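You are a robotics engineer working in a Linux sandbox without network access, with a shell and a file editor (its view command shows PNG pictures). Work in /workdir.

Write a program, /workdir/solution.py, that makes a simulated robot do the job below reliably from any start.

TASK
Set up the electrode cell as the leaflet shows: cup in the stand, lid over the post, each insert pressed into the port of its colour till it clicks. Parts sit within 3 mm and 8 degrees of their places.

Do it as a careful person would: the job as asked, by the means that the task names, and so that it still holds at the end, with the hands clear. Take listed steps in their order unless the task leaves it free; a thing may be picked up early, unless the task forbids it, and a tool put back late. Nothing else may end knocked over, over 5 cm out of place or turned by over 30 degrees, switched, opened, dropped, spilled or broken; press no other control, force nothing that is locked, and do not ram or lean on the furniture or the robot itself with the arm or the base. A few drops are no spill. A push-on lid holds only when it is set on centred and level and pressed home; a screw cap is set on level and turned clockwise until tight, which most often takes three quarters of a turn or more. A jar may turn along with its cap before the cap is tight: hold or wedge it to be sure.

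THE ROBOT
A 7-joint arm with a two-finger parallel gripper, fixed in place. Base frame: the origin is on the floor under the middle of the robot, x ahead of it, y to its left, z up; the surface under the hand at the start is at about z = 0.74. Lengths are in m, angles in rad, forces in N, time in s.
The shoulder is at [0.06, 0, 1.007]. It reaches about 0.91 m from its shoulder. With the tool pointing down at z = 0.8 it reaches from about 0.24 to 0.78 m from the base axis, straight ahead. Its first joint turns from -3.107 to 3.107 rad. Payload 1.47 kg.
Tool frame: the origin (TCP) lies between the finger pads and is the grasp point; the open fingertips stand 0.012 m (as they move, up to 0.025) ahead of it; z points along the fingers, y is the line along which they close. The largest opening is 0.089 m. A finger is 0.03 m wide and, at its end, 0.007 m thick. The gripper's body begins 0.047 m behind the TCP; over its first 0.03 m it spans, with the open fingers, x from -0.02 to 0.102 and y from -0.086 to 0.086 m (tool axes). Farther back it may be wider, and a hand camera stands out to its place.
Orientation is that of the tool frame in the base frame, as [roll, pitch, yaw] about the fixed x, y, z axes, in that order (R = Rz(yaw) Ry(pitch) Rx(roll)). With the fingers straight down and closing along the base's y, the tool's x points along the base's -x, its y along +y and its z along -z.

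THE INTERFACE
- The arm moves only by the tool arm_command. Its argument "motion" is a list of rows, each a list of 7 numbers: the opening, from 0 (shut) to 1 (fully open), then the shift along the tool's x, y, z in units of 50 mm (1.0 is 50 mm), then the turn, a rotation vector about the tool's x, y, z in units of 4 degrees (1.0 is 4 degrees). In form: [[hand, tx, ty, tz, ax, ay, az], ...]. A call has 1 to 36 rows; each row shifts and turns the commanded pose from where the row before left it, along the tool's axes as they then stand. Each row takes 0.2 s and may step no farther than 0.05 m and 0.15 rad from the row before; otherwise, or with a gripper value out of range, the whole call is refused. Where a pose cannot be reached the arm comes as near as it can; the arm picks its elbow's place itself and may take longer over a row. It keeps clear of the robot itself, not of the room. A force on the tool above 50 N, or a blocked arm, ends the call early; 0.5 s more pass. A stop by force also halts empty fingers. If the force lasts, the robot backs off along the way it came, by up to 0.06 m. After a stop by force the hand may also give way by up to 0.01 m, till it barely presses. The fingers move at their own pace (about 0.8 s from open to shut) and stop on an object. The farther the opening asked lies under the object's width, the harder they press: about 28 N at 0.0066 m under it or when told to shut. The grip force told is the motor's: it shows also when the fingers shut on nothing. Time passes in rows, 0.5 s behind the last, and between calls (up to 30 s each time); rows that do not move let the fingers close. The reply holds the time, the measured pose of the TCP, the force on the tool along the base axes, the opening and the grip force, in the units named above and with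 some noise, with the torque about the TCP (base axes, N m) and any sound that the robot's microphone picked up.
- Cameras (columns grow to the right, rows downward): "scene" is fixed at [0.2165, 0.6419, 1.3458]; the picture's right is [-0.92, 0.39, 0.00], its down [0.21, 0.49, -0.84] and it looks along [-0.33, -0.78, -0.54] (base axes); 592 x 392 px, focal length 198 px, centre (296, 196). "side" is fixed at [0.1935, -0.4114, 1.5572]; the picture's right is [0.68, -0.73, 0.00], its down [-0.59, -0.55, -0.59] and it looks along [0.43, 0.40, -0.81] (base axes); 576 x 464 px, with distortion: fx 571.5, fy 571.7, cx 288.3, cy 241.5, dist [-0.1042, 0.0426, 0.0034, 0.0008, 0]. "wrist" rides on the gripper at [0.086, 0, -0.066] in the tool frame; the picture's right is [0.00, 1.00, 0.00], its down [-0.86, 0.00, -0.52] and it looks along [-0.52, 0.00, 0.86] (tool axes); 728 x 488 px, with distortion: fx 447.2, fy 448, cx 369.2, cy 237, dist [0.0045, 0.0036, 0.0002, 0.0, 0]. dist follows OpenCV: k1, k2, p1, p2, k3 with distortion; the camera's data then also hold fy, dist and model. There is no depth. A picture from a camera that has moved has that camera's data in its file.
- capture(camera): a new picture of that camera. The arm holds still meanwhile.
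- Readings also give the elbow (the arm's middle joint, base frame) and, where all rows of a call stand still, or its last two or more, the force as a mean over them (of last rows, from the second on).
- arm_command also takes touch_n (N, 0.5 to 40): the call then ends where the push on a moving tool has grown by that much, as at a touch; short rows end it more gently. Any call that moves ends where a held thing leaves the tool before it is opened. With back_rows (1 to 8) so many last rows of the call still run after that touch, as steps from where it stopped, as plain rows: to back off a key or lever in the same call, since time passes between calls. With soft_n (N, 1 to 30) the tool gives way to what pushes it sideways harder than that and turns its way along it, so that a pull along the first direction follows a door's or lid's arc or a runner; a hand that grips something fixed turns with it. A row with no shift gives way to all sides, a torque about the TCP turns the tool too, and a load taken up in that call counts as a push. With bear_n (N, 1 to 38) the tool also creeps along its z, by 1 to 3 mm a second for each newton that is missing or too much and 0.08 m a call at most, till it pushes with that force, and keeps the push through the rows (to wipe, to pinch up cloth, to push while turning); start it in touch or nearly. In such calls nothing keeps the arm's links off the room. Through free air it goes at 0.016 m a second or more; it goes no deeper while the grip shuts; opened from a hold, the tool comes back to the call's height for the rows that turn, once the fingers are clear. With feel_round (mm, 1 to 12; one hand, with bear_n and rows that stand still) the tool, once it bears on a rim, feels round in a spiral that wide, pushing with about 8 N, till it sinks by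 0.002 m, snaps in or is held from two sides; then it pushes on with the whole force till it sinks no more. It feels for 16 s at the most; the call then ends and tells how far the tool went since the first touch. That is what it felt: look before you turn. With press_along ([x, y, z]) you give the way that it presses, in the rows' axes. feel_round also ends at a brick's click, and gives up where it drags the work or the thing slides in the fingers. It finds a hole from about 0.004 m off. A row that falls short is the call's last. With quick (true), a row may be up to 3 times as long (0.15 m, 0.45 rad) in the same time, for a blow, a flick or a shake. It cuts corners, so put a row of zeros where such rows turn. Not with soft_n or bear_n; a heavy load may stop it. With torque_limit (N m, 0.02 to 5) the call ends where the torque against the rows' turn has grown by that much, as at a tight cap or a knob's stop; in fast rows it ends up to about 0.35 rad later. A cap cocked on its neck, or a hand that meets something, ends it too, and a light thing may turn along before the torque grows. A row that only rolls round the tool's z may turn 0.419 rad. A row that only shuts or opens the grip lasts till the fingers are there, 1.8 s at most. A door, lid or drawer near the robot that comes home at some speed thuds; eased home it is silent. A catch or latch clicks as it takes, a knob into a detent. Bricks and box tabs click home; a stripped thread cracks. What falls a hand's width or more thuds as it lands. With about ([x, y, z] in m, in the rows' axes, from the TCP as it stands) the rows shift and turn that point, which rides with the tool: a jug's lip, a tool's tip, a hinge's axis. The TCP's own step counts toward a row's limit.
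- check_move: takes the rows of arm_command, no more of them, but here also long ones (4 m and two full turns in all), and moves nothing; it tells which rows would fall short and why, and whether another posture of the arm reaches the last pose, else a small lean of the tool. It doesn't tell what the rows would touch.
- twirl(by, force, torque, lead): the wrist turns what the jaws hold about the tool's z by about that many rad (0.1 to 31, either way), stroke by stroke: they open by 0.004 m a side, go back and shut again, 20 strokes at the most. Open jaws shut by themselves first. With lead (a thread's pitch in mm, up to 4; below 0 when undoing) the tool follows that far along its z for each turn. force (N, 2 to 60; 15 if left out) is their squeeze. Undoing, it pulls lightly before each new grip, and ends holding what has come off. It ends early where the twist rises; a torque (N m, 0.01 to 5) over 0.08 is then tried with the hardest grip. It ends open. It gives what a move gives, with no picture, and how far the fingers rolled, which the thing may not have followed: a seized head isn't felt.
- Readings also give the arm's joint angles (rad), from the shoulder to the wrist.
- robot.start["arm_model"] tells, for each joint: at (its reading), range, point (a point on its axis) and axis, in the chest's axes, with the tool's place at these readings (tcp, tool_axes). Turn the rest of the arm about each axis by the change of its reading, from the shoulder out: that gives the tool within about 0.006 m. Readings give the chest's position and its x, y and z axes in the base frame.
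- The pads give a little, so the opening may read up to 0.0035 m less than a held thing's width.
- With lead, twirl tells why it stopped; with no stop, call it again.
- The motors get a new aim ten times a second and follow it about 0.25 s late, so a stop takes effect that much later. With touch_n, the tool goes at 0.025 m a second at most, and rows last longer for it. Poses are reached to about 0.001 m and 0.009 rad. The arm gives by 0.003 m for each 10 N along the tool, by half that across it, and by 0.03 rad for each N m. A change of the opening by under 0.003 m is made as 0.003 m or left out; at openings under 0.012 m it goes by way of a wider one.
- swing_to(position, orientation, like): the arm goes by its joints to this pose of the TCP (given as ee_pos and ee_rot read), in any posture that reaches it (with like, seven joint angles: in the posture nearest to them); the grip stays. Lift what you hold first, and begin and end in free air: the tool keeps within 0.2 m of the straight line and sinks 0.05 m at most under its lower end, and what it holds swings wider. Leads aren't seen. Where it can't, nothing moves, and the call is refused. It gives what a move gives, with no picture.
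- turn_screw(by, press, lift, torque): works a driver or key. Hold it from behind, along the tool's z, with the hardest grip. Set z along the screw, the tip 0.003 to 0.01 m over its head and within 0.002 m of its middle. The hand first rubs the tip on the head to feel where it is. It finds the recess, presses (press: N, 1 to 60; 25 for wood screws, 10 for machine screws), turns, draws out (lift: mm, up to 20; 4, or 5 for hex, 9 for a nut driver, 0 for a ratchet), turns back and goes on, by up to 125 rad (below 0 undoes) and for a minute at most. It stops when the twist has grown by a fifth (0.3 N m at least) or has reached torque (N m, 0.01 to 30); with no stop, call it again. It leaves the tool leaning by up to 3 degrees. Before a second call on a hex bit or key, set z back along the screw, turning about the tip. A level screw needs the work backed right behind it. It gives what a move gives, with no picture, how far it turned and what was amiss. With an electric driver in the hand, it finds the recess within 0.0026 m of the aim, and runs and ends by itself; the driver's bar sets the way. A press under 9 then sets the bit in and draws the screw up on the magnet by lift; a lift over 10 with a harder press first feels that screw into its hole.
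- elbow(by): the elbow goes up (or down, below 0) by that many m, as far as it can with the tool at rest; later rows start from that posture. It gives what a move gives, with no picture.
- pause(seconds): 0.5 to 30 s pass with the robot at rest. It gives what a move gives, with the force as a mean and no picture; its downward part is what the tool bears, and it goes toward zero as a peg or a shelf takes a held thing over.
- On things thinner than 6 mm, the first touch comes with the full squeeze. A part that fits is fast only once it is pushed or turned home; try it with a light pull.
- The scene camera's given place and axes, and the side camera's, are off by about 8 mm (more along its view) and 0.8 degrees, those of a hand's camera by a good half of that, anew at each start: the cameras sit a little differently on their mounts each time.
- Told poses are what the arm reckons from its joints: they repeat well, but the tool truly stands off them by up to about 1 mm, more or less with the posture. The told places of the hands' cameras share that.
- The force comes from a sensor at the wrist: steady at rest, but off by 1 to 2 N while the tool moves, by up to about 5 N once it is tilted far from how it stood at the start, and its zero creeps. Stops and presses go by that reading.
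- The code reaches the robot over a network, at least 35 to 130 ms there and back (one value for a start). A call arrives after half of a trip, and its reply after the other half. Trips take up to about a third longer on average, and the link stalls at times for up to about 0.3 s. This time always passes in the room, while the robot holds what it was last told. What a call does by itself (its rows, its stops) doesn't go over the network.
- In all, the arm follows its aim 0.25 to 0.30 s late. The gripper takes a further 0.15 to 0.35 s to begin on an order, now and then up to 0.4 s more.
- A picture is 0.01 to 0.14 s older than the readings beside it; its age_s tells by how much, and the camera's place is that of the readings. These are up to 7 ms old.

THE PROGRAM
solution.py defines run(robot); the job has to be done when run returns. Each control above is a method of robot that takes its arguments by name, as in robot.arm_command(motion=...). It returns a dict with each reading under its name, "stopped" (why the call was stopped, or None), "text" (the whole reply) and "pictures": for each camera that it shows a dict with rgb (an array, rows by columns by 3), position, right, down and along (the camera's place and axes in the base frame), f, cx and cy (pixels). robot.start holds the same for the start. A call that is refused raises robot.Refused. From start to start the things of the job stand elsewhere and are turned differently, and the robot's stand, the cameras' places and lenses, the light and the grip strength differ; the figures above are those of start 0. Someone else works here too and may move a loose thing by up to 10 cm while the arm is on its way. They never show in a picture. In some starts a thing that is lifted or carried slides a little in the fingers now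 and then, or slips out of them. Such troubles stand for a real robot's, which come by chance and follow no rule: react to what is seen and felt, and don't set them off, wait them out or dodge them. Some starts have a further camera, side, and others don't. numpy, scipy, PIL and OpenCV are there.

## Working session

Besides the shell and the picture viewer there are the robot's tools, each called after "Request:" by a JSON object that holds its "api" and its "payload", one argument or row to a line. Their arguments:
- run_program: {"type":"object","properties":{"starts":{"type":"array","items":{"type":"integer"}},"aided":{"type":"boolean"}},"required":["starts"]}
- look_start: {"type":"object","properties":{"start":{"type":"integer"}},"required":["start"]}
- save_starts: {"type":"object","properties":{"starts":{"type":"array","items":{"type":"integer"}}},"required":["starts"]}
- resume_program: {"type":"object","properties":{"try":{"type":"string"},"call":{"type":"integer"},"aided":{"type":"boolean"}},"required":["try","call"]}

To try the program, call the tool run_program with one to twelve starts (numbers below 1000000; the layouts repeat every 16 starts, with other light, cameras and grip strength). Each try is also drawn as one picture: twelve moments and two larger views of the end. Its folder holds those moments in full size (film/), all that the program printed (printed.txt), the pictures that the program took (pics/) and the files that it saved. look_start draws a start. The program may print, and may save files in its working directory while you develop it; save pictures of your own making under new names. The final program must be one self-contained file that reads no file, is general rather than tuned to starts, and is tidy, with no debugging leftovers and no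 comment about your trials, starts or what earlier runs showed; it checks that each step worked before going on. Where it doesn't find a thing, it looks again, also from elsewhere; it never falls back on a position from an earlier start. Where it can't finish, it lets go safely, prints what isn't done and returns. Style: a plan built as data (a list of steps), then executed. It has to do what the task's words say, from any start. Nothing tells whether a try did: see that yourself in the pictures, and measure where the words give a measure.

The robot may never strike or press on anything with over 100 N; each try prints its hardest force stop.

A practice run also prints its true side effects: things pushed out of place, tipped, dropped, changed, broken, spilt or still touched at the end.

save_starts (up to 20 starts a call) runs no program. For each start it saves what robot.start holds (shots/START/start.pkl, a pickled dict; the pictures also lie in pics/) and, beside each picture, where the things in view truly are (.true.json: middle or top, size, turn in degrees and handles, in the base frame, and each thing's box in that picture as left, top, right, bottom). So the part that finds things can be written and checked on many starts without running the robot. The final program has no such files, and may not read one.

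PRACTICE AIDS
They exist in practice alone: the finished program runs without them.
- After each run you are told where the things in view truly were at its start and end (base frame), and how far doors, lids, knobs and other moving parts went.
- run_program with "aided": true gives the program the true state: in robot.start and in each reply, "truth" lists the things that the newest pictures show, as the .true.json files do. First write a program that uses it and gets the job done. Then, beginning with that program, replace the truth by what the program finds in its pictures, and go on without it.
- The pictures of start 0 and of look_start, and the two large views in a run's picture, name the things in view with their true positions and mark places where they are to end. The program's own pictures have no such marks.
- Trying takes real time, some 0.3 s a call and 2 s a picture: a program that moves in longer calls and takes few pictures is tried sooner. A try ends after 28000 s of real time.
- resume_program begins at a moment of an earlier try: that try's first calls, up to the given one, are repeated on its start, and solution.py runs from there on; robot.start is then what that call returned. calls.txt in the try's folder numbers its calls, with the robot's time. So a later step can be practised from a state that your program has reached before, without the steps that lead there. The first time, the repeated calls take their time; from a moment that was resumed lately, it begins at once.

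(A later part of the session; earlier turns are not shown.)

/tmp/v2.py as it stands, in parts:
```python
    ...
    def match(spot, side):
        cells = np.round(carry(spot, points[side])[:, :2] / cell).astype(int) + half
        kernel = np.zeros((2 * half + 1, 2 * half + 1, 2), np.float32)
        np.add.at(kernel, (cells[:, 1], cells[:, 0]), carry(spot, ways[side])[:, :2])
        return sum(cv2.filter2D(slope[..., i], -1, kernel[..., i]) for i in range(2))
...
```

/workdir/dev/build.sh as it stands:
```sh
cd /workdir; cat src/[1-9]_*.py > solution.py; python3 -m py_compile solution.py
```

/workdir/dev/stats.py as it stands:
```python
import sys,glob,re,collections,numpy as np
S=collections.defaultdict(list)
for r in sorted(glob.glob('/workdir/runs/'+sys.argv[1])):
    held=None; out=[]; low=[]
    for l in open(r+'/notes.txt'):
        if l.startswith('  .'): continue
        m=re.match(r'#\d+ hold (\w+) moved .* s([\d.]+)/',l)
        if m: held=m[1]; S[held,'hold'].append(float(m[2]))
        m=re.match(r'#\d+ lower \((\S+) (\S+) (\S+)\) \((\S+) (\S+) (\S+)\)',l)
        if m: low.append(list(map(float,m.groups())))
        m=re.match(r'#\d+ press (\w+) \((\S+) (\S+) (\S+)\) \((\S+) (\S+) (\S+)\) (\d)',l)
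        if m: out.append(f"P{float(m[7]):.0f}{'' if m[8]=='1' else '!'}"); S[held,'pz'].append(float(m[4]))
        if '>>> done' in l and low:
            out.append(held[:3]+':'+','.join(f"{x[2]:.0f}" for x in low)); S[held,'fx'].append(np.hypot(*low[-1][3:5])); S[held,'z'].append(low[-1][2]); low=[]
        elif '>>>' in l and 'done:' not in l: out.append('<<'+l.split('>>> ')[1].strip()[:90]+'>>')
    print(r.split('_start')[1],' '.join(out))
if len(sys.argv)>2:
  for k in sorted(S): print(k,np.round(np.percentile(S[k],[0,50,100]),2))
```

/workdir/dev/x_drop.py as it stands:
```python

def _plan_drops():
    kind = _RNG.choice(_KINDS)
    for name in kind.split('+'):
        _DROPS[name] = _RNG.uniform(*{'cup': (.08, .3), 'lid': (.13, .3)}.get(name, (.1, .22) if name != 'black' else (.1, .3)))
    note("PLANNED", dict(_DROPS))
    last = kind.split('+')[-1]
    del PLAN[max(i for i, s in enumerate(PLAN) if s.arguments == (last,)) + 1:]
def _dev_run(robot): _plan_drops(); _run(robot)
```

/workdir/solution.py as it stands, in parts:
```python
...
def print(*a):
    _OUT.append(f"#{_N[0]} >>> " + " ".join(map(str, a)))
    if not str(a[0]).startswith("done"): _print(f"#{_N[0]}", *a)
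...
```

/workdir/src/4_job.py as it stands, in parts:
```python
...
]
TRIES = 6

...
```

Request:
{"api": "run_program", "payload": {
  "starts": [51,52,54,55,56,57,58,59,61,62,64,65],
  "aided": true
}}

```text
start 51: the program ran to its end; ended at 540 s after 327 calls; force stops 0; side effects: none; picture: runs/014_start51/film.png
truly, at the start (base frame, m): cell stand middle [0.707, -0.06, 0.797], turned 36.0 degrees; glass cell cup middle [0.707, 0.201, 0.783], turned -11.0 degrees; cell lid middle [0.6, 0.236, 0.755], turned 72.0 degrees; port stopper middle [0.645, -0.363, 0.816], turned -82.0 degrees; gas inlet tube middle [0.64, -0.328, 0.803], turned -82.0 degrees; counter electrode middle [0.635, -0.292, 0.812], turned -82.0 degrees; reference electrode middle [0.63, -0.256, 0.819], turned -82.0 degrees; working electrode middle [0.625, -0.221, 0.827], turned -82.0 degrees; cell parts board middle [0.659, 0.17, 0.744], turned -96.0 degrees
truly, at the end (base frame, m): cell stand middle [0.707, -0.06, 0.797], turned 36.0 degrees; glass cell cup middle [0.71, -0.064, 0.797], turned -58.0 degrees; cell lid middle [0.702, -0.054, 0.834], turned 34.0 degrees; port stopper middle [0.718, -0.078, 0.844], turned -93.0 degrees; gas inlet tube middle [0.724, -0.06, 0.832], turned 74.0 degrees; counter electrode middle [0.7, -0.077, 0.841], turned -124.0 degrees; reference electrode middle [0.71, -0.049, 0.848], turned -93.0 degrees; working electrode middle [0.695, -0.06, 0.855], turned 57.0 degrees; cell leaflet middle [0.912, -0.002, 0.873], turned -90.0 degrees; electrode holder middle [0.635, -0.292, 0.778], turned -82.0 degrees; cell parts board middle [0.659, 0.17, 0.744], turned -96.0 degrees

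start 52: the program ran to its end; ended at 575 s after 347 calls; force stops 0; side effects: none; picture: runs/014_start52/film.png
truly, at the start (base frame, m): cell stand middle [0.719, 0.06, 0.797], turned -117.0 degrees; glass cell cup middle [0.643, 0.311, 0.783], turned -131.0 degrees; cell lid middle [0.635, 0.205, 0.757], turned 100.0 degrees; port stopper middle [0.619, -0.276, 0.816], turned -102.0 degrees; gas inlet tube middle [0.627, -0.24, 0.803], turned -102.0 degrees; counter electrode middle [0.634, -0.205, 0.812], turned -102.0 degrees; reference electrode middle [0.642, -0.17, 0.819], turned -102.0 degrees; working electrode middle [0.65, -0.135, 0.826], turned -102.0 degrees; electrode holder middle [0.634, -0.205, 0.778], turned -102.0 degrees
truly, at the end (base frame, m): cell stand middle [0.72, 0.06, 0.797], turned -117.0 degrees; glass cell cup middle [0.714, 0.062, 0.797], turned -130.0 degrees; cell lid middle [0.725, 0.056, 0.834], turned -115.0 degrees; port stopper middle [0.7, 0.068, 0.844], turned -98.0 degrees; gas inlet tube middle [0.703, 0.05, 0.832], turned 67.0 degrees; counter electrode middle [0.716, 0.077, 0.841], turned -128.0 degrees; reference electrode middle [0.722, 0.048, 0.848], turned 9.0 degrees; working electrode middle [0.729, 0.064, 0.855], turned -38.0 degrees; cell leaflet middle [0.92, 0.039, 0.873], turned -92.0 degrees; cell parts board middle [0.659, 0.272, 0.744], turned -89.0 degrees; electrode holder middle [0.634, -0.206, 0.778], turned -102.0 degrees

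start 54: the program ran to its end; ended at 533 s after 331 calls; force stops 0; side effects: none; picture: runs/014_start54/film.png
truly, at the start (base frame, m): cell stand middle [0.616, 0.096, 0.797], turned -156.0 degrees; glass cell cup middle [0.621, 0.368, 0.783], turned 9.0 degrees; cell lid middle [0.61, 0.249, 0.757], turned -93.0 degrees; port stopper middle [0.651, -0.232, 0.816], turned -98.0 degrees; gas inlet tube middle [0.656, -0.196, 0.803], turned -98.0 degrees; counter electrode middle [0.661, -0.161, 0.812], turned -98.0 degrees; reference electrode middle [0.666, -0.125, 0.819], turned -98.0 degrees; working electrode middle [0.672, -0.09, 0.827], turned -98.0 degrees
truly, at the end (base frame, m): cell stand middle [0.616, 0.096, 0.797], turned -156.0 degrees; glass cell cup middle [0.614, 0.101, 0.797], turned -50.0 degrees; cell lid middle [0.619, 0.089, 0.834], turned -154.0 degrees; port stopper middle [0.606, 0.114, 0.844], turned -104.0 degrees; gas inlet tube middle [0.598, 0.098, 0.832], turned -134.0 degrees; counter electrode middle [0.624, 0.111, 0.841], turned 49.0 degrees; reference electrode middle [0.61, 0.085, 0.848], turned 154.0 degrees; working electrode middle [0.627, 0.093, 0.855], turned -42.0 degrees; cell leaflet middle [0.839, 0.207, 0.873], turned -95.0 degrees; cell parts board middle [0.612, 0.291, 0.744], turned -93.0 degrees; electrode holder middle [0.66, -0.16, 0.778], turned -98.0 degrees

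start 55: the program ran to its end; ended at 811 s after 443 calls; force stops 0; side effects: none; picture: runs/014_start55/film.png
truly, at the start (base frame, m): cell stand middle [0.676, 0.168, 0.797], turned 76.0 degrees; glass cell cup middle [0.653, 0.424, 0.783], turned 60.0 degrees; cell lid middle [0.555, 0.398, 0.757], turned -17.0 degrees; port stopper middle [0.627, -0.152, 0.816], turned -80.0 degrees; gas inlet tube middle [0.621, -0.117, 0.803], turned -80.0 degrees; counter electrode middle [0.615, -0.081, 0.812], turned -80.0 degrees; reference electrode middle [0.609, -0.046, 0.819], turned -80.0 degrees; working electrode middle [0.602, -0.01, 0.827], turned -80.0 degrees; electrode holder middle [0.615, -0.081, 0.778], turned -80.0 degrees; blue scrub top middle [0.847, -0.232, 0.788], its own corners (two of the hem, then the upper outer ends) [[0.753, -0.241, 0.747], [0.857, -0.213, 0.746], [0.766, -0.362, 0.756], [0.778, -0.173, 0.745]], the middle of its top edge [0.957, -0.265, 0.749], 12% lying open; laundry basket middle [0.855, -0.255, 0.785], turned -90.0 degrees
truly, at the end (base frame, m): cell stand middle [0.676, 0.168, 0.797], turned 76.0 degrees; glass cell cup middle [0.681, 0.166, 0.797], turned 41.0 degrees; cell lid middle [0.668, 0.169, 0.834], turned 74.0 degrees; port stopper middle [0.695, 0.161, 0.844], turned -81.0 degrees; gas inlet tube middle [0.689, 0.178, 0.832], turned 97.0 degrees; counter electrode middle [0.681, 0.15, 0.841], turned -98.0 degrees; reference electrode middle [0.671, 0.177, 0.848], turned -82.0 degrees; working electrode middle [0.666, 0.16, 0.855], turned 85.0 degrees; cell leaflet middle [0.875, 0.162, 0.873], turned -92.0 degrees; electrode holder middle [0.614, -0.081, 0.778], turned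 -80.0 degrees; cell parts board middle [0.601, 0.385, 0.744], turned -96.0 degrees
#73 lid over the post: the hand was stopped on its way: stopped in row 6: the held thing left the tool; the commanded pose is now the measured one
#105 lid over the post: the hand was stopped on its way: stopped in row 36: the held thing left the tool; the commanded pose is now the measured one
#120 lid over the post: the hand was stopped on its way: stopped in row 4: the held thing left the tool; the commanded pose is now the measured one

start 56: the program ran to its end; ended at 501 s after 303 calls; force stops 0; side effects: none; picture: runs/014_start56/film.png
truly, at the start (base frame, m): cell stand middle [0.561, -0.007, 0.797], turned 115.0 degrees; glass cell cup middle [0.536, 0.253, 0.78], turned 65.0 degrees; cell lid middle [0.649, 0.245, 0.757], turned -31.0 degrees; port stopper middle [0.583, -0.296, 0.816], turned -89.0 degrees; gas inlet tube middle [0.583, -0.26, 0.803], turned -89.0 degrees; counter electrode middle [0.582, -0.224, 0.812], turned -89.0 degrees; reference electrode middle [0.582, -0.188, 0.819], turned -89.0 degrees; working electrode middle [0.582, -0.152, 0.827], turned -89.0 degrees; electrode holder middle [0.582, -0.224, 0.778], turned -89.0 degrees; cell parts board middle [0.61, 0.21, 0.744], turned -90.0 degrees
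truly, at the end (base frame, m): cell stand middle [0.561, -0.007, 0.797], turned 115.0 degrees; glass cell cup middle [0.565, -0.004, 0.797], turned 66.0 degrees; cell lid middle [0.553, -0.01, 0.834], turned 117.0 degrees; port stopper middle [0.578, 0.003, 0.844], turned -94.0 degrees; gas inlet tube middle [0.562, 0.011, 0.832], turned -94.0 degrees; counter electrode middle [0.575, -0.015, 0.841], turned -47.0 degrees; reference electrode middle [0.549, -0.002, 0.848], turned 71.0 degrees; working electrode middle [0.557, -0.018, 0.855], turned -31.0 degrees; electrode holder middle [0.583, -0.224, 0.778], turned -89.0 degrees; cell leaflet middle [0.832, 0.057, 0.873], turned -91.0 degrees; cell parts board middle [0.61, 0.21, 0.744], turned -90.0 degrees

start 57: the program ran to its end; ended at 516 s after 321 calls; force stops 0; side effects: none; picture: runs/014_start57/film.png
truly, at the start (base frame, m): cell stand middle [0.604, 0.017, 0.797], turned -91.0 degrees; glass cell cup middle [0.663, 0.363, 0.783], turned 66.0 degrees; cell lid middle [0.651, 0.196, 0.758], turned -44.0 degrees; port stopper middle [0.647, -0.28, 0.816], turned -102.0 degrees; gas inlet tube middle [0.654, -0.245, 0.803], turned -102.0 degrees; counter electrode middle [0.662, -0.209, 0.812], turned -102.0 degrees; reference electrode middle [0.669, -0.174, 0.819], turned -102.0 degrees; working electrode middle [0.677, -0.139, 0.826], turned -102.0 degrees; electrode holder middle [0.662, -0.209, 0.778], turned -102.0 degrees
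truly, at the end (base frame, m): cell stand middle [0.604, 0.017, 0.797], turned -91.0 degrees; glass cell cup middle [0.599, 0.017, 0.797], turned 66.0 degrees; cell lid middle [0.611, 0.017, 0.834], turned -90.0 degrees; port stopper middle [0.583, 0.017, 0.844], turned -103.0 degrees; gas inlet tube middle [0.594, 0.002, 0.832], turned -73.0 degrees; counter electrode middle [0.594, 0.031, 0.841], turned -87.0 degrees; reference electrode middle [0.611, 0.007, 0.848], turned 2.0 degrees; working electrode middle [0.611, 0.026, 0.855], turned -42.0 degrees; electrode holder middle [0.66, -0.209, 0.778], turned -102.0 degrees; cell leaflet middle [0.898, 0.034, 0.873], turned -86.0 degrees; cell parts board middle [0.631, 0.293, 0.744], turned -95.0 degrees

start 58: the program ran to its end; ended at 548 s after 330 calls; force stops 0; side effects: none; picture: runs/014_start58/film.png
truly, at the start (base frame, m): cell stand middle [0.668, 0.139, 0.797], turned 67.0 degrees; glass cell cup middle [0.631, 0.46, 0.781], turned -134.0 degrees; cell lid middle [0.622, 0.308, 0.757], turned -3.0 degrees; port stopper middle [0.631, -0.134, 0.816], turned -85.0 degrees; gas inlet tube middle [0.628, -0.098, 0.803], turned -85.0 degrees; counter electrode middle [0.625, -0.062, 0.812], turned -85.0 degrees; reference electrode middle [0.621, -0.027, 0.819], turned -85.0 degrees; working electrode middle [0.618, 0.009, 0.827], turned -85.0 degrees; electrode holder middle [0.625, -0.062, 0.778], turned -85.0 degrees
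truly, at the end (base frame, m): cell stand middle [0.668, 0.139, 0.797], turned 67.0 degrees; glass cell cup middle [0.672, 0.136, 0.797], turned -28.0 degrees; cell lid middle [0.66, 0.141, 0.834], turned 66.0 degrees; port stopper middle [0.686, 0.13, 0.844], turned -93.0 degrees; gas inlet tube middle [0.682, 0.147, 0.832], turned 103.0 degrees; counter electrode middle [0.67, 0.12, 0.841], turned -95.0 degrees; reference electrode middle [0.664, 0.149, 0.848], turned -79.0 degrees; working electrode middle [0.657, 0.133, 0.855], turned 71.0 degrees; cell leaflet middle [0.867, 0.157, 0.873], turned -90.0 degrees; electrode holder middle [0.624, -0.063, 0.778], turned -85.0 degrees; cell parts board middle [0.586, 0.354, 0.744], turned -90.0 degrees

start 59: the program ran to its end; ended at 542 s after 338 calls; force stops 0; side effects: none; picture: runs/014_start59/film.png
truly, at the start (base frame, m): cell stand middle [0.641, 0.092, 0.797], turned -156.0 degrees; glass cell cup middle [0.59, 0.411, 0.783], turned -99.0 degrees; cell lid middle [0.537, 0.296, 0.753], turned 83.0 degrees; port stopper middle [0.598, -0.213, 0.816], turned -92.0 degrees; gas inlet tube middle [0.599, -0.177, 0.803], turned -92.0 degrees; counter electrode middle [0.6, -0.141, 0.812], turned -92.0 degrees; reference electrode middle [0.602, -0.105, 0.819], turned -92.0 degrees; working electrode middle [0.603, -0.069, 0.827], turned -92.0 degrees; cell parts board middle [0.608, 0.332, 0.744], turned -87.0 degrees; electrode holder middle [0.6, -0.141, 0.778], turned -92.0 degrees
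truly, at the end (base frame, m): cell stand middle [0.641, 0.092, 0.797], turned -156.0 degrees; glass cell cup middle [0.638, 0.096, 0.797], turned -158.0 degrees; cell lid middle [0.643, 0.085, 0.834], turned -156.0 degrees; port stopper middle [0.632, 0.11, 0.844], turned -83.0 degrees; gas inlet tube middle [0.622, 0.094, 0.832], turned -77.0 degrees; counter electrode middle [0.649, 0.107, 0.841], turned -159.0 degrees; reference electrode middle [0.635, 0.081, 0.848], turned 142.0 degrees; working electrode middle [0.651, 0.088, 0.855], turned -36.0 degrees; cell leaflet middle [0.85, 0.119, 0.873], turned -95.0 degrees; electrode holder middle [0.6, -0.141, 0.778], turned -92.0 degrees; cell parts board middle [0.608, 0.332, 0.744], turned -87.0 degrees

start 61: the program ran to its end; ended at 491 s after 296 calls; force stops 0; side effects: none; picture: runs/014_start61/film.png
truly, at the start (base frame, m): cell stand middle [0.531, 0.015, 0.797], turned -108.0 degrees; glass cell cup middle [0.623, 0.297, 0.78], turned 116.0 degrees; cell lid middle [0.557, 0.197, 0.757], turned 28.0 degrees; port stopper middle [0.567, -0.327, 0.816], turned -73.0 degrees; gas inlet tube middle [0.556, -0.292, 0.803], turned -73.0 degrees; counter electrode middle [0.545, -0.258, 0.812], turned -73.0 degrees; reference electrode middle [0.535, -0.224, 0.819], turned -73.0 degrees; working electrode middle [0.524, -0.189, 0.827], turned -73.0 degrees; electrode holder middle [0.545, -0.258, 0.778], turned -73.0 degrees
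truly, at the end (base frame, m): cell stand middle [0.531, 0.015, 0.797], turned -108.0 degrees; glass cell cup middle [0.526, 0.016, 0.797], turned 118.0 degrees; cell lid middle [0.538, 0.012, 0.834], turned -106.0 degrees; port stopper middle [0.511, 0.02, 0.844], turned -73.0 degrees; gas inlet tube middle [0.517, 0.003, 0.832], turned -90.0 degrees; counter electrode middle [0.525, 0.031, 0.841], turned -90.0 degrees; reference electrode middle [0.535, 0.003, 0.848], turned 31.0 degrees; working electrode middle [0.54, 0.021, 0.855], turned -11.0 degrees; cell leaflet middle [0.789, -0.003, 0.873], turned -82.0 degrees; cell parts board middle [0.535, 0.217, 0.744], turned -100.0 degrees; electrode holder middle [0.545, -0.258, 0.778], turned -73.0 degrees

start 62: the program ran to its end; ended at 572 s after 357 calls; force stops 0; side effects: none; picture: runs/014_start62/film.png
truly, at the start (base frame, m): cell stand middle [0.691, 0.036, 0.797], turned -144.0 degrees; glass cell cup middle [0.779, 0.202, 0.781], turned -5.0 degrees; cell lid middle [0.646, 0.194, 0.755], turned -171.0 degrees; port stopper middle [0.699, -0.259, 0.816], turned -105.0 degrees; gas inlet tube middle [0.708, -0.224, 0.803], turned -105.0 degrees; counter electrode middle [0.718, -0.189, 0.812], turned -105.0 degrees; reference electrode middle [0.727, -0.155, 0.819], turned -105.0 degrees; working electrode middle [0.737, -0.12, 0.827], turned -105.0 degrees
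truly, at the end (base frame, m): cell stand middle [0.691, 0.036, 0.797], turned -144.0 degrees; glass cell cup middle [0.687, 0.04, 0.797], turned -33.0 degrees; cell lid middle [0.694, 0.03, 0.834], turned -142.0 degrees; port stopper middle [0.677, 0.052, 0.844], turned -114.0 degrees; gas inlet tube middle [0.672, 0.035, 0.832], turned -79.0 degrees; counter electrode middle [0.695, 0.053, 0.841], turned -135.0 degrees; reference electrode middle [0.687, 0.024, 0.848], turned -77.0 degrees; working electrode middle [0.701, 0.035, 0.855], turned -9.0 degrees; electrode holder middle [0.717, -0.189, 0.778], turned -105.0 degrees; cell parts board middle [0.716, 0.24, 0.744], turned -96.0 degrees; cell leaflet middle [0.962, 0.109, 0.873], turned -92.0 degrees

start 64: the program ran to its end; ended at 529 s after 325 calls; force stops 0; side effects: none; picture: runs/014_start64/film.png
truly, at the start (base frame, m): cell stand middle [0.562, -0.027, 0.797], turned 176.0 degrees; glass cell cup middle [0.573, 0.269, 0.783], turned 103.0 degrees; cell lid middle [0.598, 0.128, 0.757], turned -105.0 degrees; port stopper middle [0.583, -0.34, 0.816], turned -98.0 degrees; gas inlet tube middle [0.588, -0.304, 0.803], turned -98.0 degrees; counter electrode middle [0.593, -0.269, 0.812], turned -98.0 degrees; reference electrode middle [0.598, -0.233, 0.819], turned -98.0 degrees; working electrode middle [0.602, -0.197, 0.827], turned -98.0 degrees
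truly, at the end (base frame, m): cell stand middle [0.562, -0.027, 0.797], turned 176.0 degrees; glass cell cup middle [0.562, -0.022, 0.797], turned 43.0 degrees; cell lid middle [0.561, -0.035, 0.834], turned 177.0 degrees; port stopper middle [0.562, -0.007, 0.844], turned -99.0 degrees; gas inlet tube middle [0.547, -0.017, 0.832], turned -101.0 degrees; counter electrode middle [0.576, -0.018, 0.841], turned -99.0 degrees; reference electrode middle [0.552, -0.035, 0.848], turned -70.0 degrees; working electrode middle [0.57, -0.035, 0.855], turned -40.0 degrees; cell leaflet middle [0.808, 0.031, 0.873], turned -90.0 degrees; electrode holder middle [0.592, -0.269, 0.778], turned -98.0 degrees; cell parts board middle [0.61, 0.219, 0.744], turned -79.0 degrees

start 65: the program ran to its end; ended at 515 s after 319 calls; force stops 0; side effects: none; picture: runs/014_start65/film.png
truly, at the start (base frame, m): cell stand middle [0.611, 0.097, 0.797], turned -114.0 degrees; glass cell cup middle [0.516, 0.414, 0.781], turned -31.0 degrees; cell lid middle [0.521, 0.249, 0.757], turned -29.0 degrees; port stopper middle [0.579, -0.233, 0.816], turned -96.0 degrees; gas inlet tube middle [0.583, -0.197, 0.803], turned -96.0 degrees; counter electrode middle [0.587, -0.162, 0.812], turned -96.0 degrees; reference electrode middle [0.591, -0.126, 0.819], turned -96.0 degrees; working electrode middle [0.595, -0.09, 0.827], turned -96.0 degrees; electrode holder middle [0.587, -0.162, 0.778], turned -96.0 degrees
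truly, at the end (base frame, m): cell stand middle [0.611, 0.097, 0.797], turned -114.0 degrees; glass cell cup middle [0.606, 0.099, 0.797], turned -47.0 degrees; cell lid middle [0.617, 0.093, 0.834], turned -113.0 degrees; port stopper middle [0.591, 0.104, 0.844], turned -92.0 degrees; gas inlet tube middle [0.595, 0.087, 0.832], turned -90.0 degrees; counter electrode middle [0.607, 0.114, 0.841], turned -105.0 degrees; reference electrode middle [0.613, 0.085, 0.848], turned 1.0 degrees; working electrode middle [0.62, 0.102, 0.855], turned -43.0 degrees; cell leaflet middle [0.816, 0.146, 0.873], turned -89.0 degrees; electrode holder middle [0.587, -0.161, 0.778], turned -96.0 degrees; cell parts board middle [0.544, 0.31, 0.744], turned -73.0 degrees
```

```bash
cd /workdir; python3 dev/stats.py '014*' | cut -c1-150; awk '/done: cup/{f=1} /done: lid/{f=0} f' runs/014_start55/notes.txt | cut -c1-200 | grep -v "^  \..*arm_c 3 " | head -90
```

```text
51 cup:1 lid:1 bla:-0 P13 yel:0 P17 red:0 P22 blu:1 P13 gre:1 P19
52 cup:1 lid:1 bla:-0 P15 yel:1 P12 red:0 P26 blu:0 P24 gre:1 P25
54 cup:1 lid:1 bla:-0 P24 yel:1 P26 red:1 P22 blu:0 P23 gre:0 P16
55 cup:1 <<lid over the post: the hand was stopped on its way: stopped in row 6: the held thing left >> <<lid over the post: the hand was stopped on i
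56 cup:1 lid:1 bla:-0 P13 yel:1 P19 red:1 P13 blu:0 P18 gre:0 P15
57 cup:1 lid:16,1 bla:-0 P10 yel:1 P26 red:1 P18 blu:-0 P12 gre:-0 P17
58 cup:1 lid:1 bla:0 P28 yel:0 P12 red:1 P17 blu:1 P19 gre:1 P17
59 cup:0 lid:1 bla:-0 P26 yel:-0 P27 red:0 P19 blu:0 P21 gre:-0 P17
61 cup:1 lid:1 bla:-1 P12 yel:0 P23 red:-0 P12 blu:-0 P19 gre:-1 P14
62 cup:1 lid:2 bla:-0 P24 yel:0 P24 red:0 P21 blu:1 P17 gre:1 P25
64 cup:0 lid:1 bla:8,-1 P13 yel:-1 P15 red:-0 P22 blu:0 P25 gre:-0 P15
65 cup:1 lid:1 bla:-1 P22 yel:-0 P17 red:-0 P13 blu:-0 P19 gre:-1 P16
#61 >>> done: cup in the stand
  .64 t111.3 arm_c 17  p[0.5503, 0.3858, 0.8889] F[-0.17, 0.31, 0.04] w0.0716 g0.1 j7 2.304 
  .65 t115.1 arm_c 16 ['touch_n=8'] p[0.5508, 0.3857, 0.8229] F[-0.16, 0.01, -0.03] w0.0716 g0.1 j7 2.295 
#66 track lid [551.1 385.9 767.1] h-17.2 z[0.000 -0.000] s0.99/346 [551.1 385.9 767.1] h-17.2 z[0.000 -0.000] s0.99/346
#66 approach ['lid'] (0.30 0.16 0.43) 0.345 [551.1 385.9 773.3] h84.3 z[-0.000 0.000] (0.10 2.34 0.86) 0.336
  .68 t120.4 arm_c 15 ['touch_n=4'] p[0.5506, 0.3853, 0.7736] F[0.09, 0.04, 0.0] w0.0716 g0.1 j7 2.286 
  .70 t124.3 arm_c 7  p[0.5508, 0.3857, 0.8143] F[-0.01, -0.02, -0.68] w0.0576 g28.1 j7 2.288 
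#71 hold lid moved (0.11 0.044 -0.032) (0.07 -0.15 -0.007) [-0.6 -0.1 6.6] h101.7 z[0.003 0.006] s0.91/283
  .72 t126.3 arm_c 6  p[0.5512, 0.3858, 0.8974] F[-0.15, -0.29, -0.54] w0.0576 g27.7 j7 2.295 
  .73 t128.4 arm_c 15  p[0.611, 0.2863, 0.8969] F[0.3, 0.2, -0.1] w0.0 g16.7 j7 1.403 {'heard': 'thud', 'stopped in row 6': 'the held thing left the tool; the commanded pose is now the measured o'}
#73 >>> lid over the post: the hand was stopped on its way: stopped in row 6: the held thing left the tool; the commanded pose is now the measured one
  .74 t131.8 arm_c 14  p[0.5666, 0.2647, 1.0682] F[-0.26, 0.06, 0.19] w0.0 g21.8 j7 0.0 
#76 search lid [535.3 107.9 742.6] h-13.3 z[0.001 0.007] s1.00/202
  .78 t138.8 arm_c 10  p[0.5354, 0.1079, 0.9569] F[0.03, -0.03, -0.16] w0.0764 g0.1 j7 -1.127 
  .79 t145.6 arm_c 31 ['touch_n=8'] p[0.5352, 0.109, 0.8146] F[-0.09, -0.08, 0.0] w0.0764 g0.0 j7 -1.121 
#80 search lid [534.3 107.4 740.2] h-13.3 z[0.001 0.001] s0.96/202
#80 approach ['lid'] (-0.92 -1.65 -2.19) 0.397 [534.3 107.4 762.4] h-103.3 z[0.001 0.001] (0.24 -1.12 0.56) 0.002
  .82 t152.0 arm_c 24 ['touch_n=3'] p[0.535, 0.1075, 0.7568] F[-0.2, -0.2, 0.8] w0.0764 g0.2 j7 -1.103 {'stopped in row 20': 'the force on the tool changed by as much as was asked; the commanded p'}
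#82 floor lid True 0.016 (-0.20 -0.20 0.80)
  .85 t157.7 arm_c 7  p[0.5344, 0.1081, 0.8028] F[-0.04, 0.16, -0.64] w0.058 g27.1 j7 -1.103 
  .86 t159.6 arm_c 6  p[0.5335, 0.1076, 0.9019] F[-0.22, -0.01, -0.55] w0.058 g27.5 j7 -1.108 
  .87 t161.4 arm_c 6  p[0.4611, 0.1508, 0.9013] F[-0.19, 0.1, -0.63] w0.058 g27.5 j7 -1.21 
  .88 t167.3 arm_c 26 ['touch_n=8'] p[0.4612, 0.1505, 0.7811] F[-0.16, 0.08, -0.6] w0.058 g27.5 j7 -1.173 
  .89 t169.7 arm_c 13 ['touch_n=3'] p[0.461, 0.1504, 0.7623] F[-0.3, -0.1, 0.5] w0.058 g27.8 j7 -1.164 {'stopped in row 9': 'the force on the tool changed by as much as was asked; the commanded p'}
#89 set down lid True (-0.11 -0.47 0.49) (0.30 -1.20 0.48)
  .92 t175.0 arm_c 9  p[0.4609, 0.1506, 0.8224] F[-0.02, -0.25, 0.04] w0.076 g0.1 j7 -1.189 
  .94 t178.1 arm_c 6  p[0.4609, 0.1501, 0.9571] F[-0.35, -0.02, 0.3] w0.076 g0.2 j7 -1.218 
  .95 t184.2 arm_c 27  p[0.4615, 0.1533, 0.9627] F[0.17, 0.1, -0.09] w0.076 g0.1 j7 1.428 
  .96 t191.1 arm_c 31 ['touch_n=8'] p[0.4618, 0.1526, 0.8168] F[0.25, 0.15, 0.09] w0.076 g0.1 j7 1.162 
#97 search lid [461.5 150.8 739.9] h-0.1 z[-0.001 0.001] s0.91/202
#97 approach ['lid'] (-0.25 2.11 0.002) 0.151 [461.6 154.7 766.8] h89.9 z[-0.000 0.436] (0.29 0.80 0.48) 0
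  .99 t197.8 arm_c 24 ['touch_n=3'] p[0.4619, 0.1544, 0.7618] F[-0.7, -0.5, 1.3] w0.076 g0.2 j7 1.021 {'stopped in row 20': 'the force on the tool changed by as much as was asked; the commanded p'}
#99 floor lid True 0.048 (-0.70 -0.50 1.30)
  .102 t202.9 arm_c 7  p[0.4611, 0.1549, 0.8069] F[0.05, 0.08, -0.58] w0.058 g27.9 j7 1.141 
  .103 t205.4 arm_c 9  p[0.4606, 0.154, 0.974] F[-0.21, 0.07, -0.46] w0.058 g28.0 j7 1.445 
  .104 t209.5 arm_c 17  p[0.4613, 0.1753, 0.9894] F[-0.06, -0.14, -0.69] w0.058 g27.9 j7 2.548 
  .105 t217.6 arm_c 36 ['touch_n=8'] p[0.4608, 0.1763, 0.8142] F[-0.1, -0.2, -0.1] w0.0468 g0.1 j7 2.787 {'stopped in row 36': 'the held thing left the tool; the commanded pose is now the measured o'}
#105 >>> lid over the post: the hand was stopped on its way: stopped in row 36: the held thing left the tool; the commanded pose is now the measured one
  .106 t219.6 arm_c 7  p[0.4603, 0.1762, 0.9777] F[-0.12, -0.1, 0.51] w0.0 g22.4 j7 2.573 
  .107 t224.3 arm_c 20  p[0.4158, 0.1592, 1.0674] F[-0.08, -0.03, 0.07] w0.0 g22.8 j7 0.072 
#109 search lid [461.8 245.0 760.8] h172.3 z[0.010 0.019] s0.99/346
  .111 t231.1 arm_c 11  p[0.4627, 0.246, 0.8183] F[0.17, 0.14, -0.19] w0.0716 g0.1 j7 -0.904 
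#113 track lid [461.9 245.1 759.2] h172.1 z[-0.000 0.001] s0.98/346 [461.9 245.1 759.2] h172.1 z[-0.001 0.001] s0.98/346
#113 approach ['lid'] (-0.67 -0.64 -1.90) 1.237 [461.9 245.1 765.4] h-97.9 z[0.000 -0.001] (0.25 -0.88 0.55) 0.132
  .115 t237.5 arm_c 15 ['touch_n=4'] p[0.4616, 0.2451, 0.7663] F[0.0, 0.07, -0.01] w0.0716 g0.1 j7 -0.935 
  .117 t241.2 arm_c 7  p[0.4617, 0.2451, 0.8059] F[-0.18, -0.12, -0.71] w0.058 g27.5 j7 -0.918 
#118 hold lid moved (0.11 -0.31 0.08) (0.044 -0.022 0.08) [0.2 -0.1 7.2] h90.1 z[-0.000 -0.001] s0.96/286
  .119 t243.2 arm_c 6  p[0.4617, 0.2458, 0.8982] F[-0.13, -0.11, -0.48] w0.058 g27.9 j7 -0.895 
  .120 t244.8 arm_c 15  p[0.5234, 0.2231, 0.8981] F[-0.3, -0.1, 0.3] w0.006 g1.9 j7 -0.546 {'heard': 'thud', 'stopped in row 4': 'the held thing left the tool; the commanded pose is now the measured o
#120 >>> lid over the post: the hand was stopped on its way: stopped in row 4: the held thing left the tool; the commanded pose is now the measured one
  .121 t247.1 arm_c 8  p[0.4786, 0.2037, 1.0678] F[-0.33, -0.17, 0.32] w0.0 g23.1 j7 0.051 
#123 search lid [522.4 249.9 740.8] h-67.2 z[-0.008 0.040] s1.00/202
  .125 t253.2 arm_c 6  p[0.5227, 0.2486, 0.9575] F[0.1, 0.3, -0.25] w0.0764 g0.0 j7 0.042 
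  .126 t260.1 arm_c 31 ['touch_n=8'] p[0.5242, 0.249, 0.8132] F[0.03, 0.18, 0.15] w0.0764 g0.1 j7 0.007 
#128 search lid [523.1 249.4 740.2] h-67.2 z[0.002 -0.002] s0.97/202
#128 approach ['lid'] (0.43 0.45 -0.77) 2.165 [523.0 249.5 762.4] h-157.2 z[0.002 -0.002] (0.20 0.10 0.63) 0.000
  .130 t267.8 arm_c 24 ['touch_n=3'] p[0.5234, 0.2492, 0.7568] F[-0.1, -0.1, 0.3] w0.0764 g0.0 j7 0.031 {'stopped in row 21': 'the force on the tool changed by as much as was asked; the commanded p'}
#130 floor lid True -0.009 (-0.10 -0.10 0.30)
  .133 t272.8 arm_c 7  p[0.5234, 0.2492, 0.8025] F[-0.17, 0.03, -0.72] w0.058 g28.1 j7 0.047 
  .134 t274.6 arm_c 6  p[0.5233, 0.2494, 0.9022] F[-0.07, -0.05, -0.4] w0.058 g27.3 j7 0.072 
  .135 t277.6 arm_c 12  p[0.4613, 0.1503, 0.9013] F[-0.2, -0.09, -0.62] w0.058 g27.7 j7 -1.21 
  .136 t283.5 arm_c 26 ['touch_n=8'] p[0.4614, 0.1504, 0.782] F[0.0, 0.03, -0.8] w0.058 g27.4 j7 -1.246 
  .137 t285.9 arm_c 13 ['touch_n=3'] p[0.4612, 0.1505, 0.7622] F[-0.7, -0.3, 0.8] w0.058 g27.6 j7 -1.253 {'stopped in row 9': 'the force on the tool changed by as much as was asked; the commanded p'}
#137 set down lid True (0.12 0.20 0.29) (0.30 -1.22 0.48)
  .140 t291.3 arm_c 8  p[0.4608, 0.1506, 0.822] F[-0.12, 0.0, 0.08] w0.076 g0.1 j7 -1.227 
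  .142 t294.4 arm_c 6  p[0.4602, 0.1507, 0.9573] F[-0.2, -0.05, 0.38] w0.076 g0.1 j7 -1.204 
  .143 t300.4 arm_c 27  p[0.4611, 0.1551, 0.962] F[0.0, -0.05, 0.04] w0.076 g0.1 j7 1.45 
  .144 t307.3 arm_c 31 ['touch_n=8'] p[0.4609, 0.1535, 0.8167] F[0.06, 0.08, 0.24] w0.076 g0.0 j7 1.143 
#145 search lid [460.7 150.4 740.0] h-0.0 z[-0.001 0.002] s0.93/202
#145 approach ['lid'] (-0.13 0.77 0.19) 0.128 [460.8 154.3 766.9] h90.0 z[-0.001 0.437] (0.29 0.79 0.48) 0
  .147 t314.0 arm_c 24 ['touch_n=3'] p[0.461, 0.1545, 0.7617] F[0.1, -0.3, 0.4] w0.076 g0.1 j7 0.981 {'stopped in row 20': 'the force on the tool changed by as much as was asked; the commanded p'}
#147 floor lid True -0.143 (0.10 -0.30 0.40)
  .150 t319.2 arm_c 7  p[0.4606, 0.1542, 0.8066] F[-0.14, 0.12, -0.67] w0.058 g27.5 j7 1.115 
  .151 t321.6 arm_c 9  p[0.4605, 0.1539, 0.9743] F[-0.17, 0.15, -0.4] w0.058 g27.8 j7 1.464 
  .152 t325.7 arm_c 17  p[0.4604, 0.1751, 0.99] F[-0.19, -0.05, -0.71] w0.058 g28.1 j7 2.52 
  .153 t333.6 arm_c 36 ['touch_n=8'] p[0.4599, 0.1761, 0.8142] F[0.0, 0.0, -0.8] w0.058 g27.8 j7 2.752 
  .154 t335.0 arm_c 4 ['touch_n=8'] p[0.4601, 0.1758, 0.8044] F[-0.03, 0.21, -0.88] w0.058 g27.2 j7 2.759 
  .156 t338.6 arm_c 13 ['touch_n=3'] p[0.4608, 0.1748, 0.7839] F[-0.3, -0.2, 0.2] w0.058 g27.4 j7 2.772 {'stopped in row 9': 'the force on the tool changed by as much as was asked; the commanded p'}
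#156 set down lid True (-0.19 -0.21 0.51) (0.09 2.77 0.67)
  .159 t344.0 arm_c 8  p[0.4605, 0.2338, 0.794] F[-0.15, 0.19, 0.07] w0.0888 g0.0 j7 2.69 
  .160 t346.1 arm_c 7  p[0.4614, 0.2347, 0.9782] F[0.05, 0.05, 0.46] w0.0888 g0.0 j7 2.473 
  .161 t350.9 arm_c 21  p[0.4181, 0.2112, 1.0674] F[0.02, 0.04, 0.1] w0.0888 g0.0 j7 0.023 
#163 search lid [457.7 200.5 759.7] h133.0 z[-0.008 0.010] s1.00/346
  .165 t356.5 arm_c 9  p[0.4582, 0.2001, 0.8186] F[0.31, 0.15, -0.41] w0.072 g0.1 j7 -0.278 
#167 track lid [458.3 200.9 759.1] h132.8 z[-0.000 -0.000] s0.98/346 [458.3 200.9 759.1] h132.8 z[-0.000 -0.000] s0.98/346
#167 approach ['lid'] (1.12 -0.29 -1.28) 0.800 [458.3 200.9 765.3] h-137.2 z[0.000 0.000] (0.28 -0.28 0.51) 0.132
  .169 t363.0 arm_c 15 ['touch_n=4'] p[0.4583, 0.201, 0.7663] F[0.11, -0.07, 0.06] w0.072 g0.0 j7 -0.3 
  .171 t366.9 arm_c 7  p[0.4581, 0.2013, 0.8064] F[-0.14, 0.02, -0.71] w0.058 g27.4 j7 -0.3 
#172 hold lid moved (0.10 -0.40 0.17) (0.17 -0.003 0.21) [0.1 -0.1 7.2] h89.9 z[0.004 0.006] s0.93/287
  .173 t368.9 arm_c 6  p[0.4583, 0.2008, 0.8981] F[-0.2, -0.17, -0.43] w0.058 g27.8 j7 -0.286 
```

View /workdir/runs/014_start55/film.png

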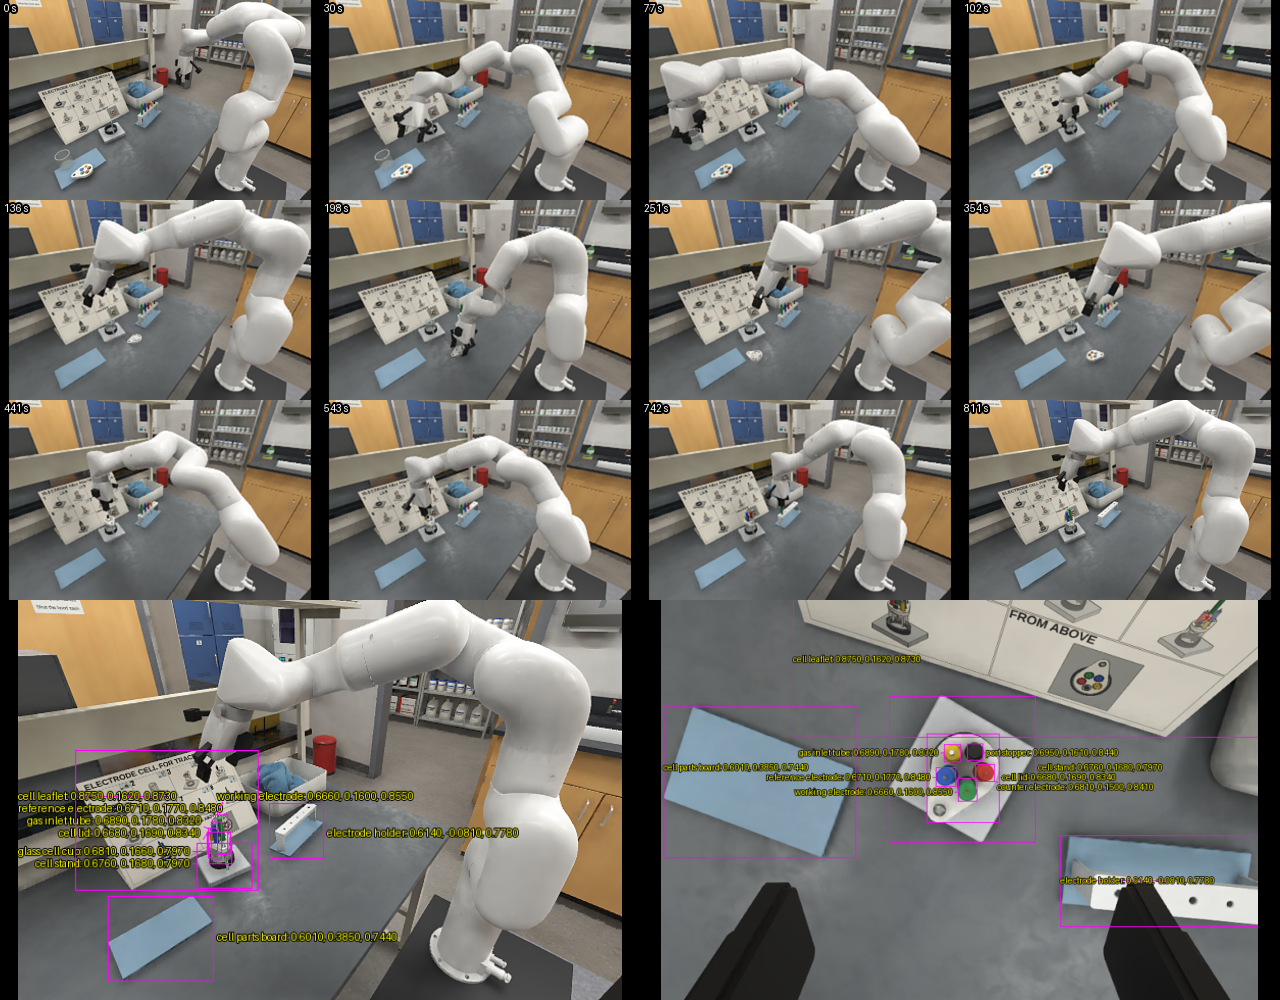

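```bash
cd /workdir; sed -i 's/^TRIES = 6/TRIES = 8/' src/4_job.py; sh dev/build.sh; cat dev/x_drop.py >> solution.py; echo "_KINDS=['lid']" >> solution.py; cat > dev/sumr.py <<'E'
import sys,glob,re
for r in sorted(glob.glob('/workdir/runs/'+sys.argv[1])):
    out=[]; on=False
    for l in open(r+'/notes.txt'):
        if l.startswith('  .'): continue
        if 'DROP' in l or 'left the' in l: on=True
        if not on: continue
        l=l.strip()
        if '>>>' in l: out.append(l.split()[0]+'<'+re.sub(r'; the commanded.*|stopped in row \d+: ','',l.split('>>> ')[1].split(': ',1)[-1])[:60]+'>')
        elif ' search ' in l:
            m=re.match(r'(#\d+) search \w+ \[(\S+) (\S+) (\S+)\] h(\S+) z\[(\S+) (\S+)\] s(\S+)/',l)
            out.append('-' if not m else f"{m[1]}[{float(m[2]):.0f},{float(m[3]):.0f},{float(m[4]):.0f} t{float(m[6]):.1f},{float(m[7]):.1f} s{m[8]}]")
        elif 'set down' in l: out.append('SET')
    print(r.split('_start')[1],' '.join(out)[:int(sys.argv[2]) if len(sys.argv)>2 else 700])
E
```

```text
(no output)
```

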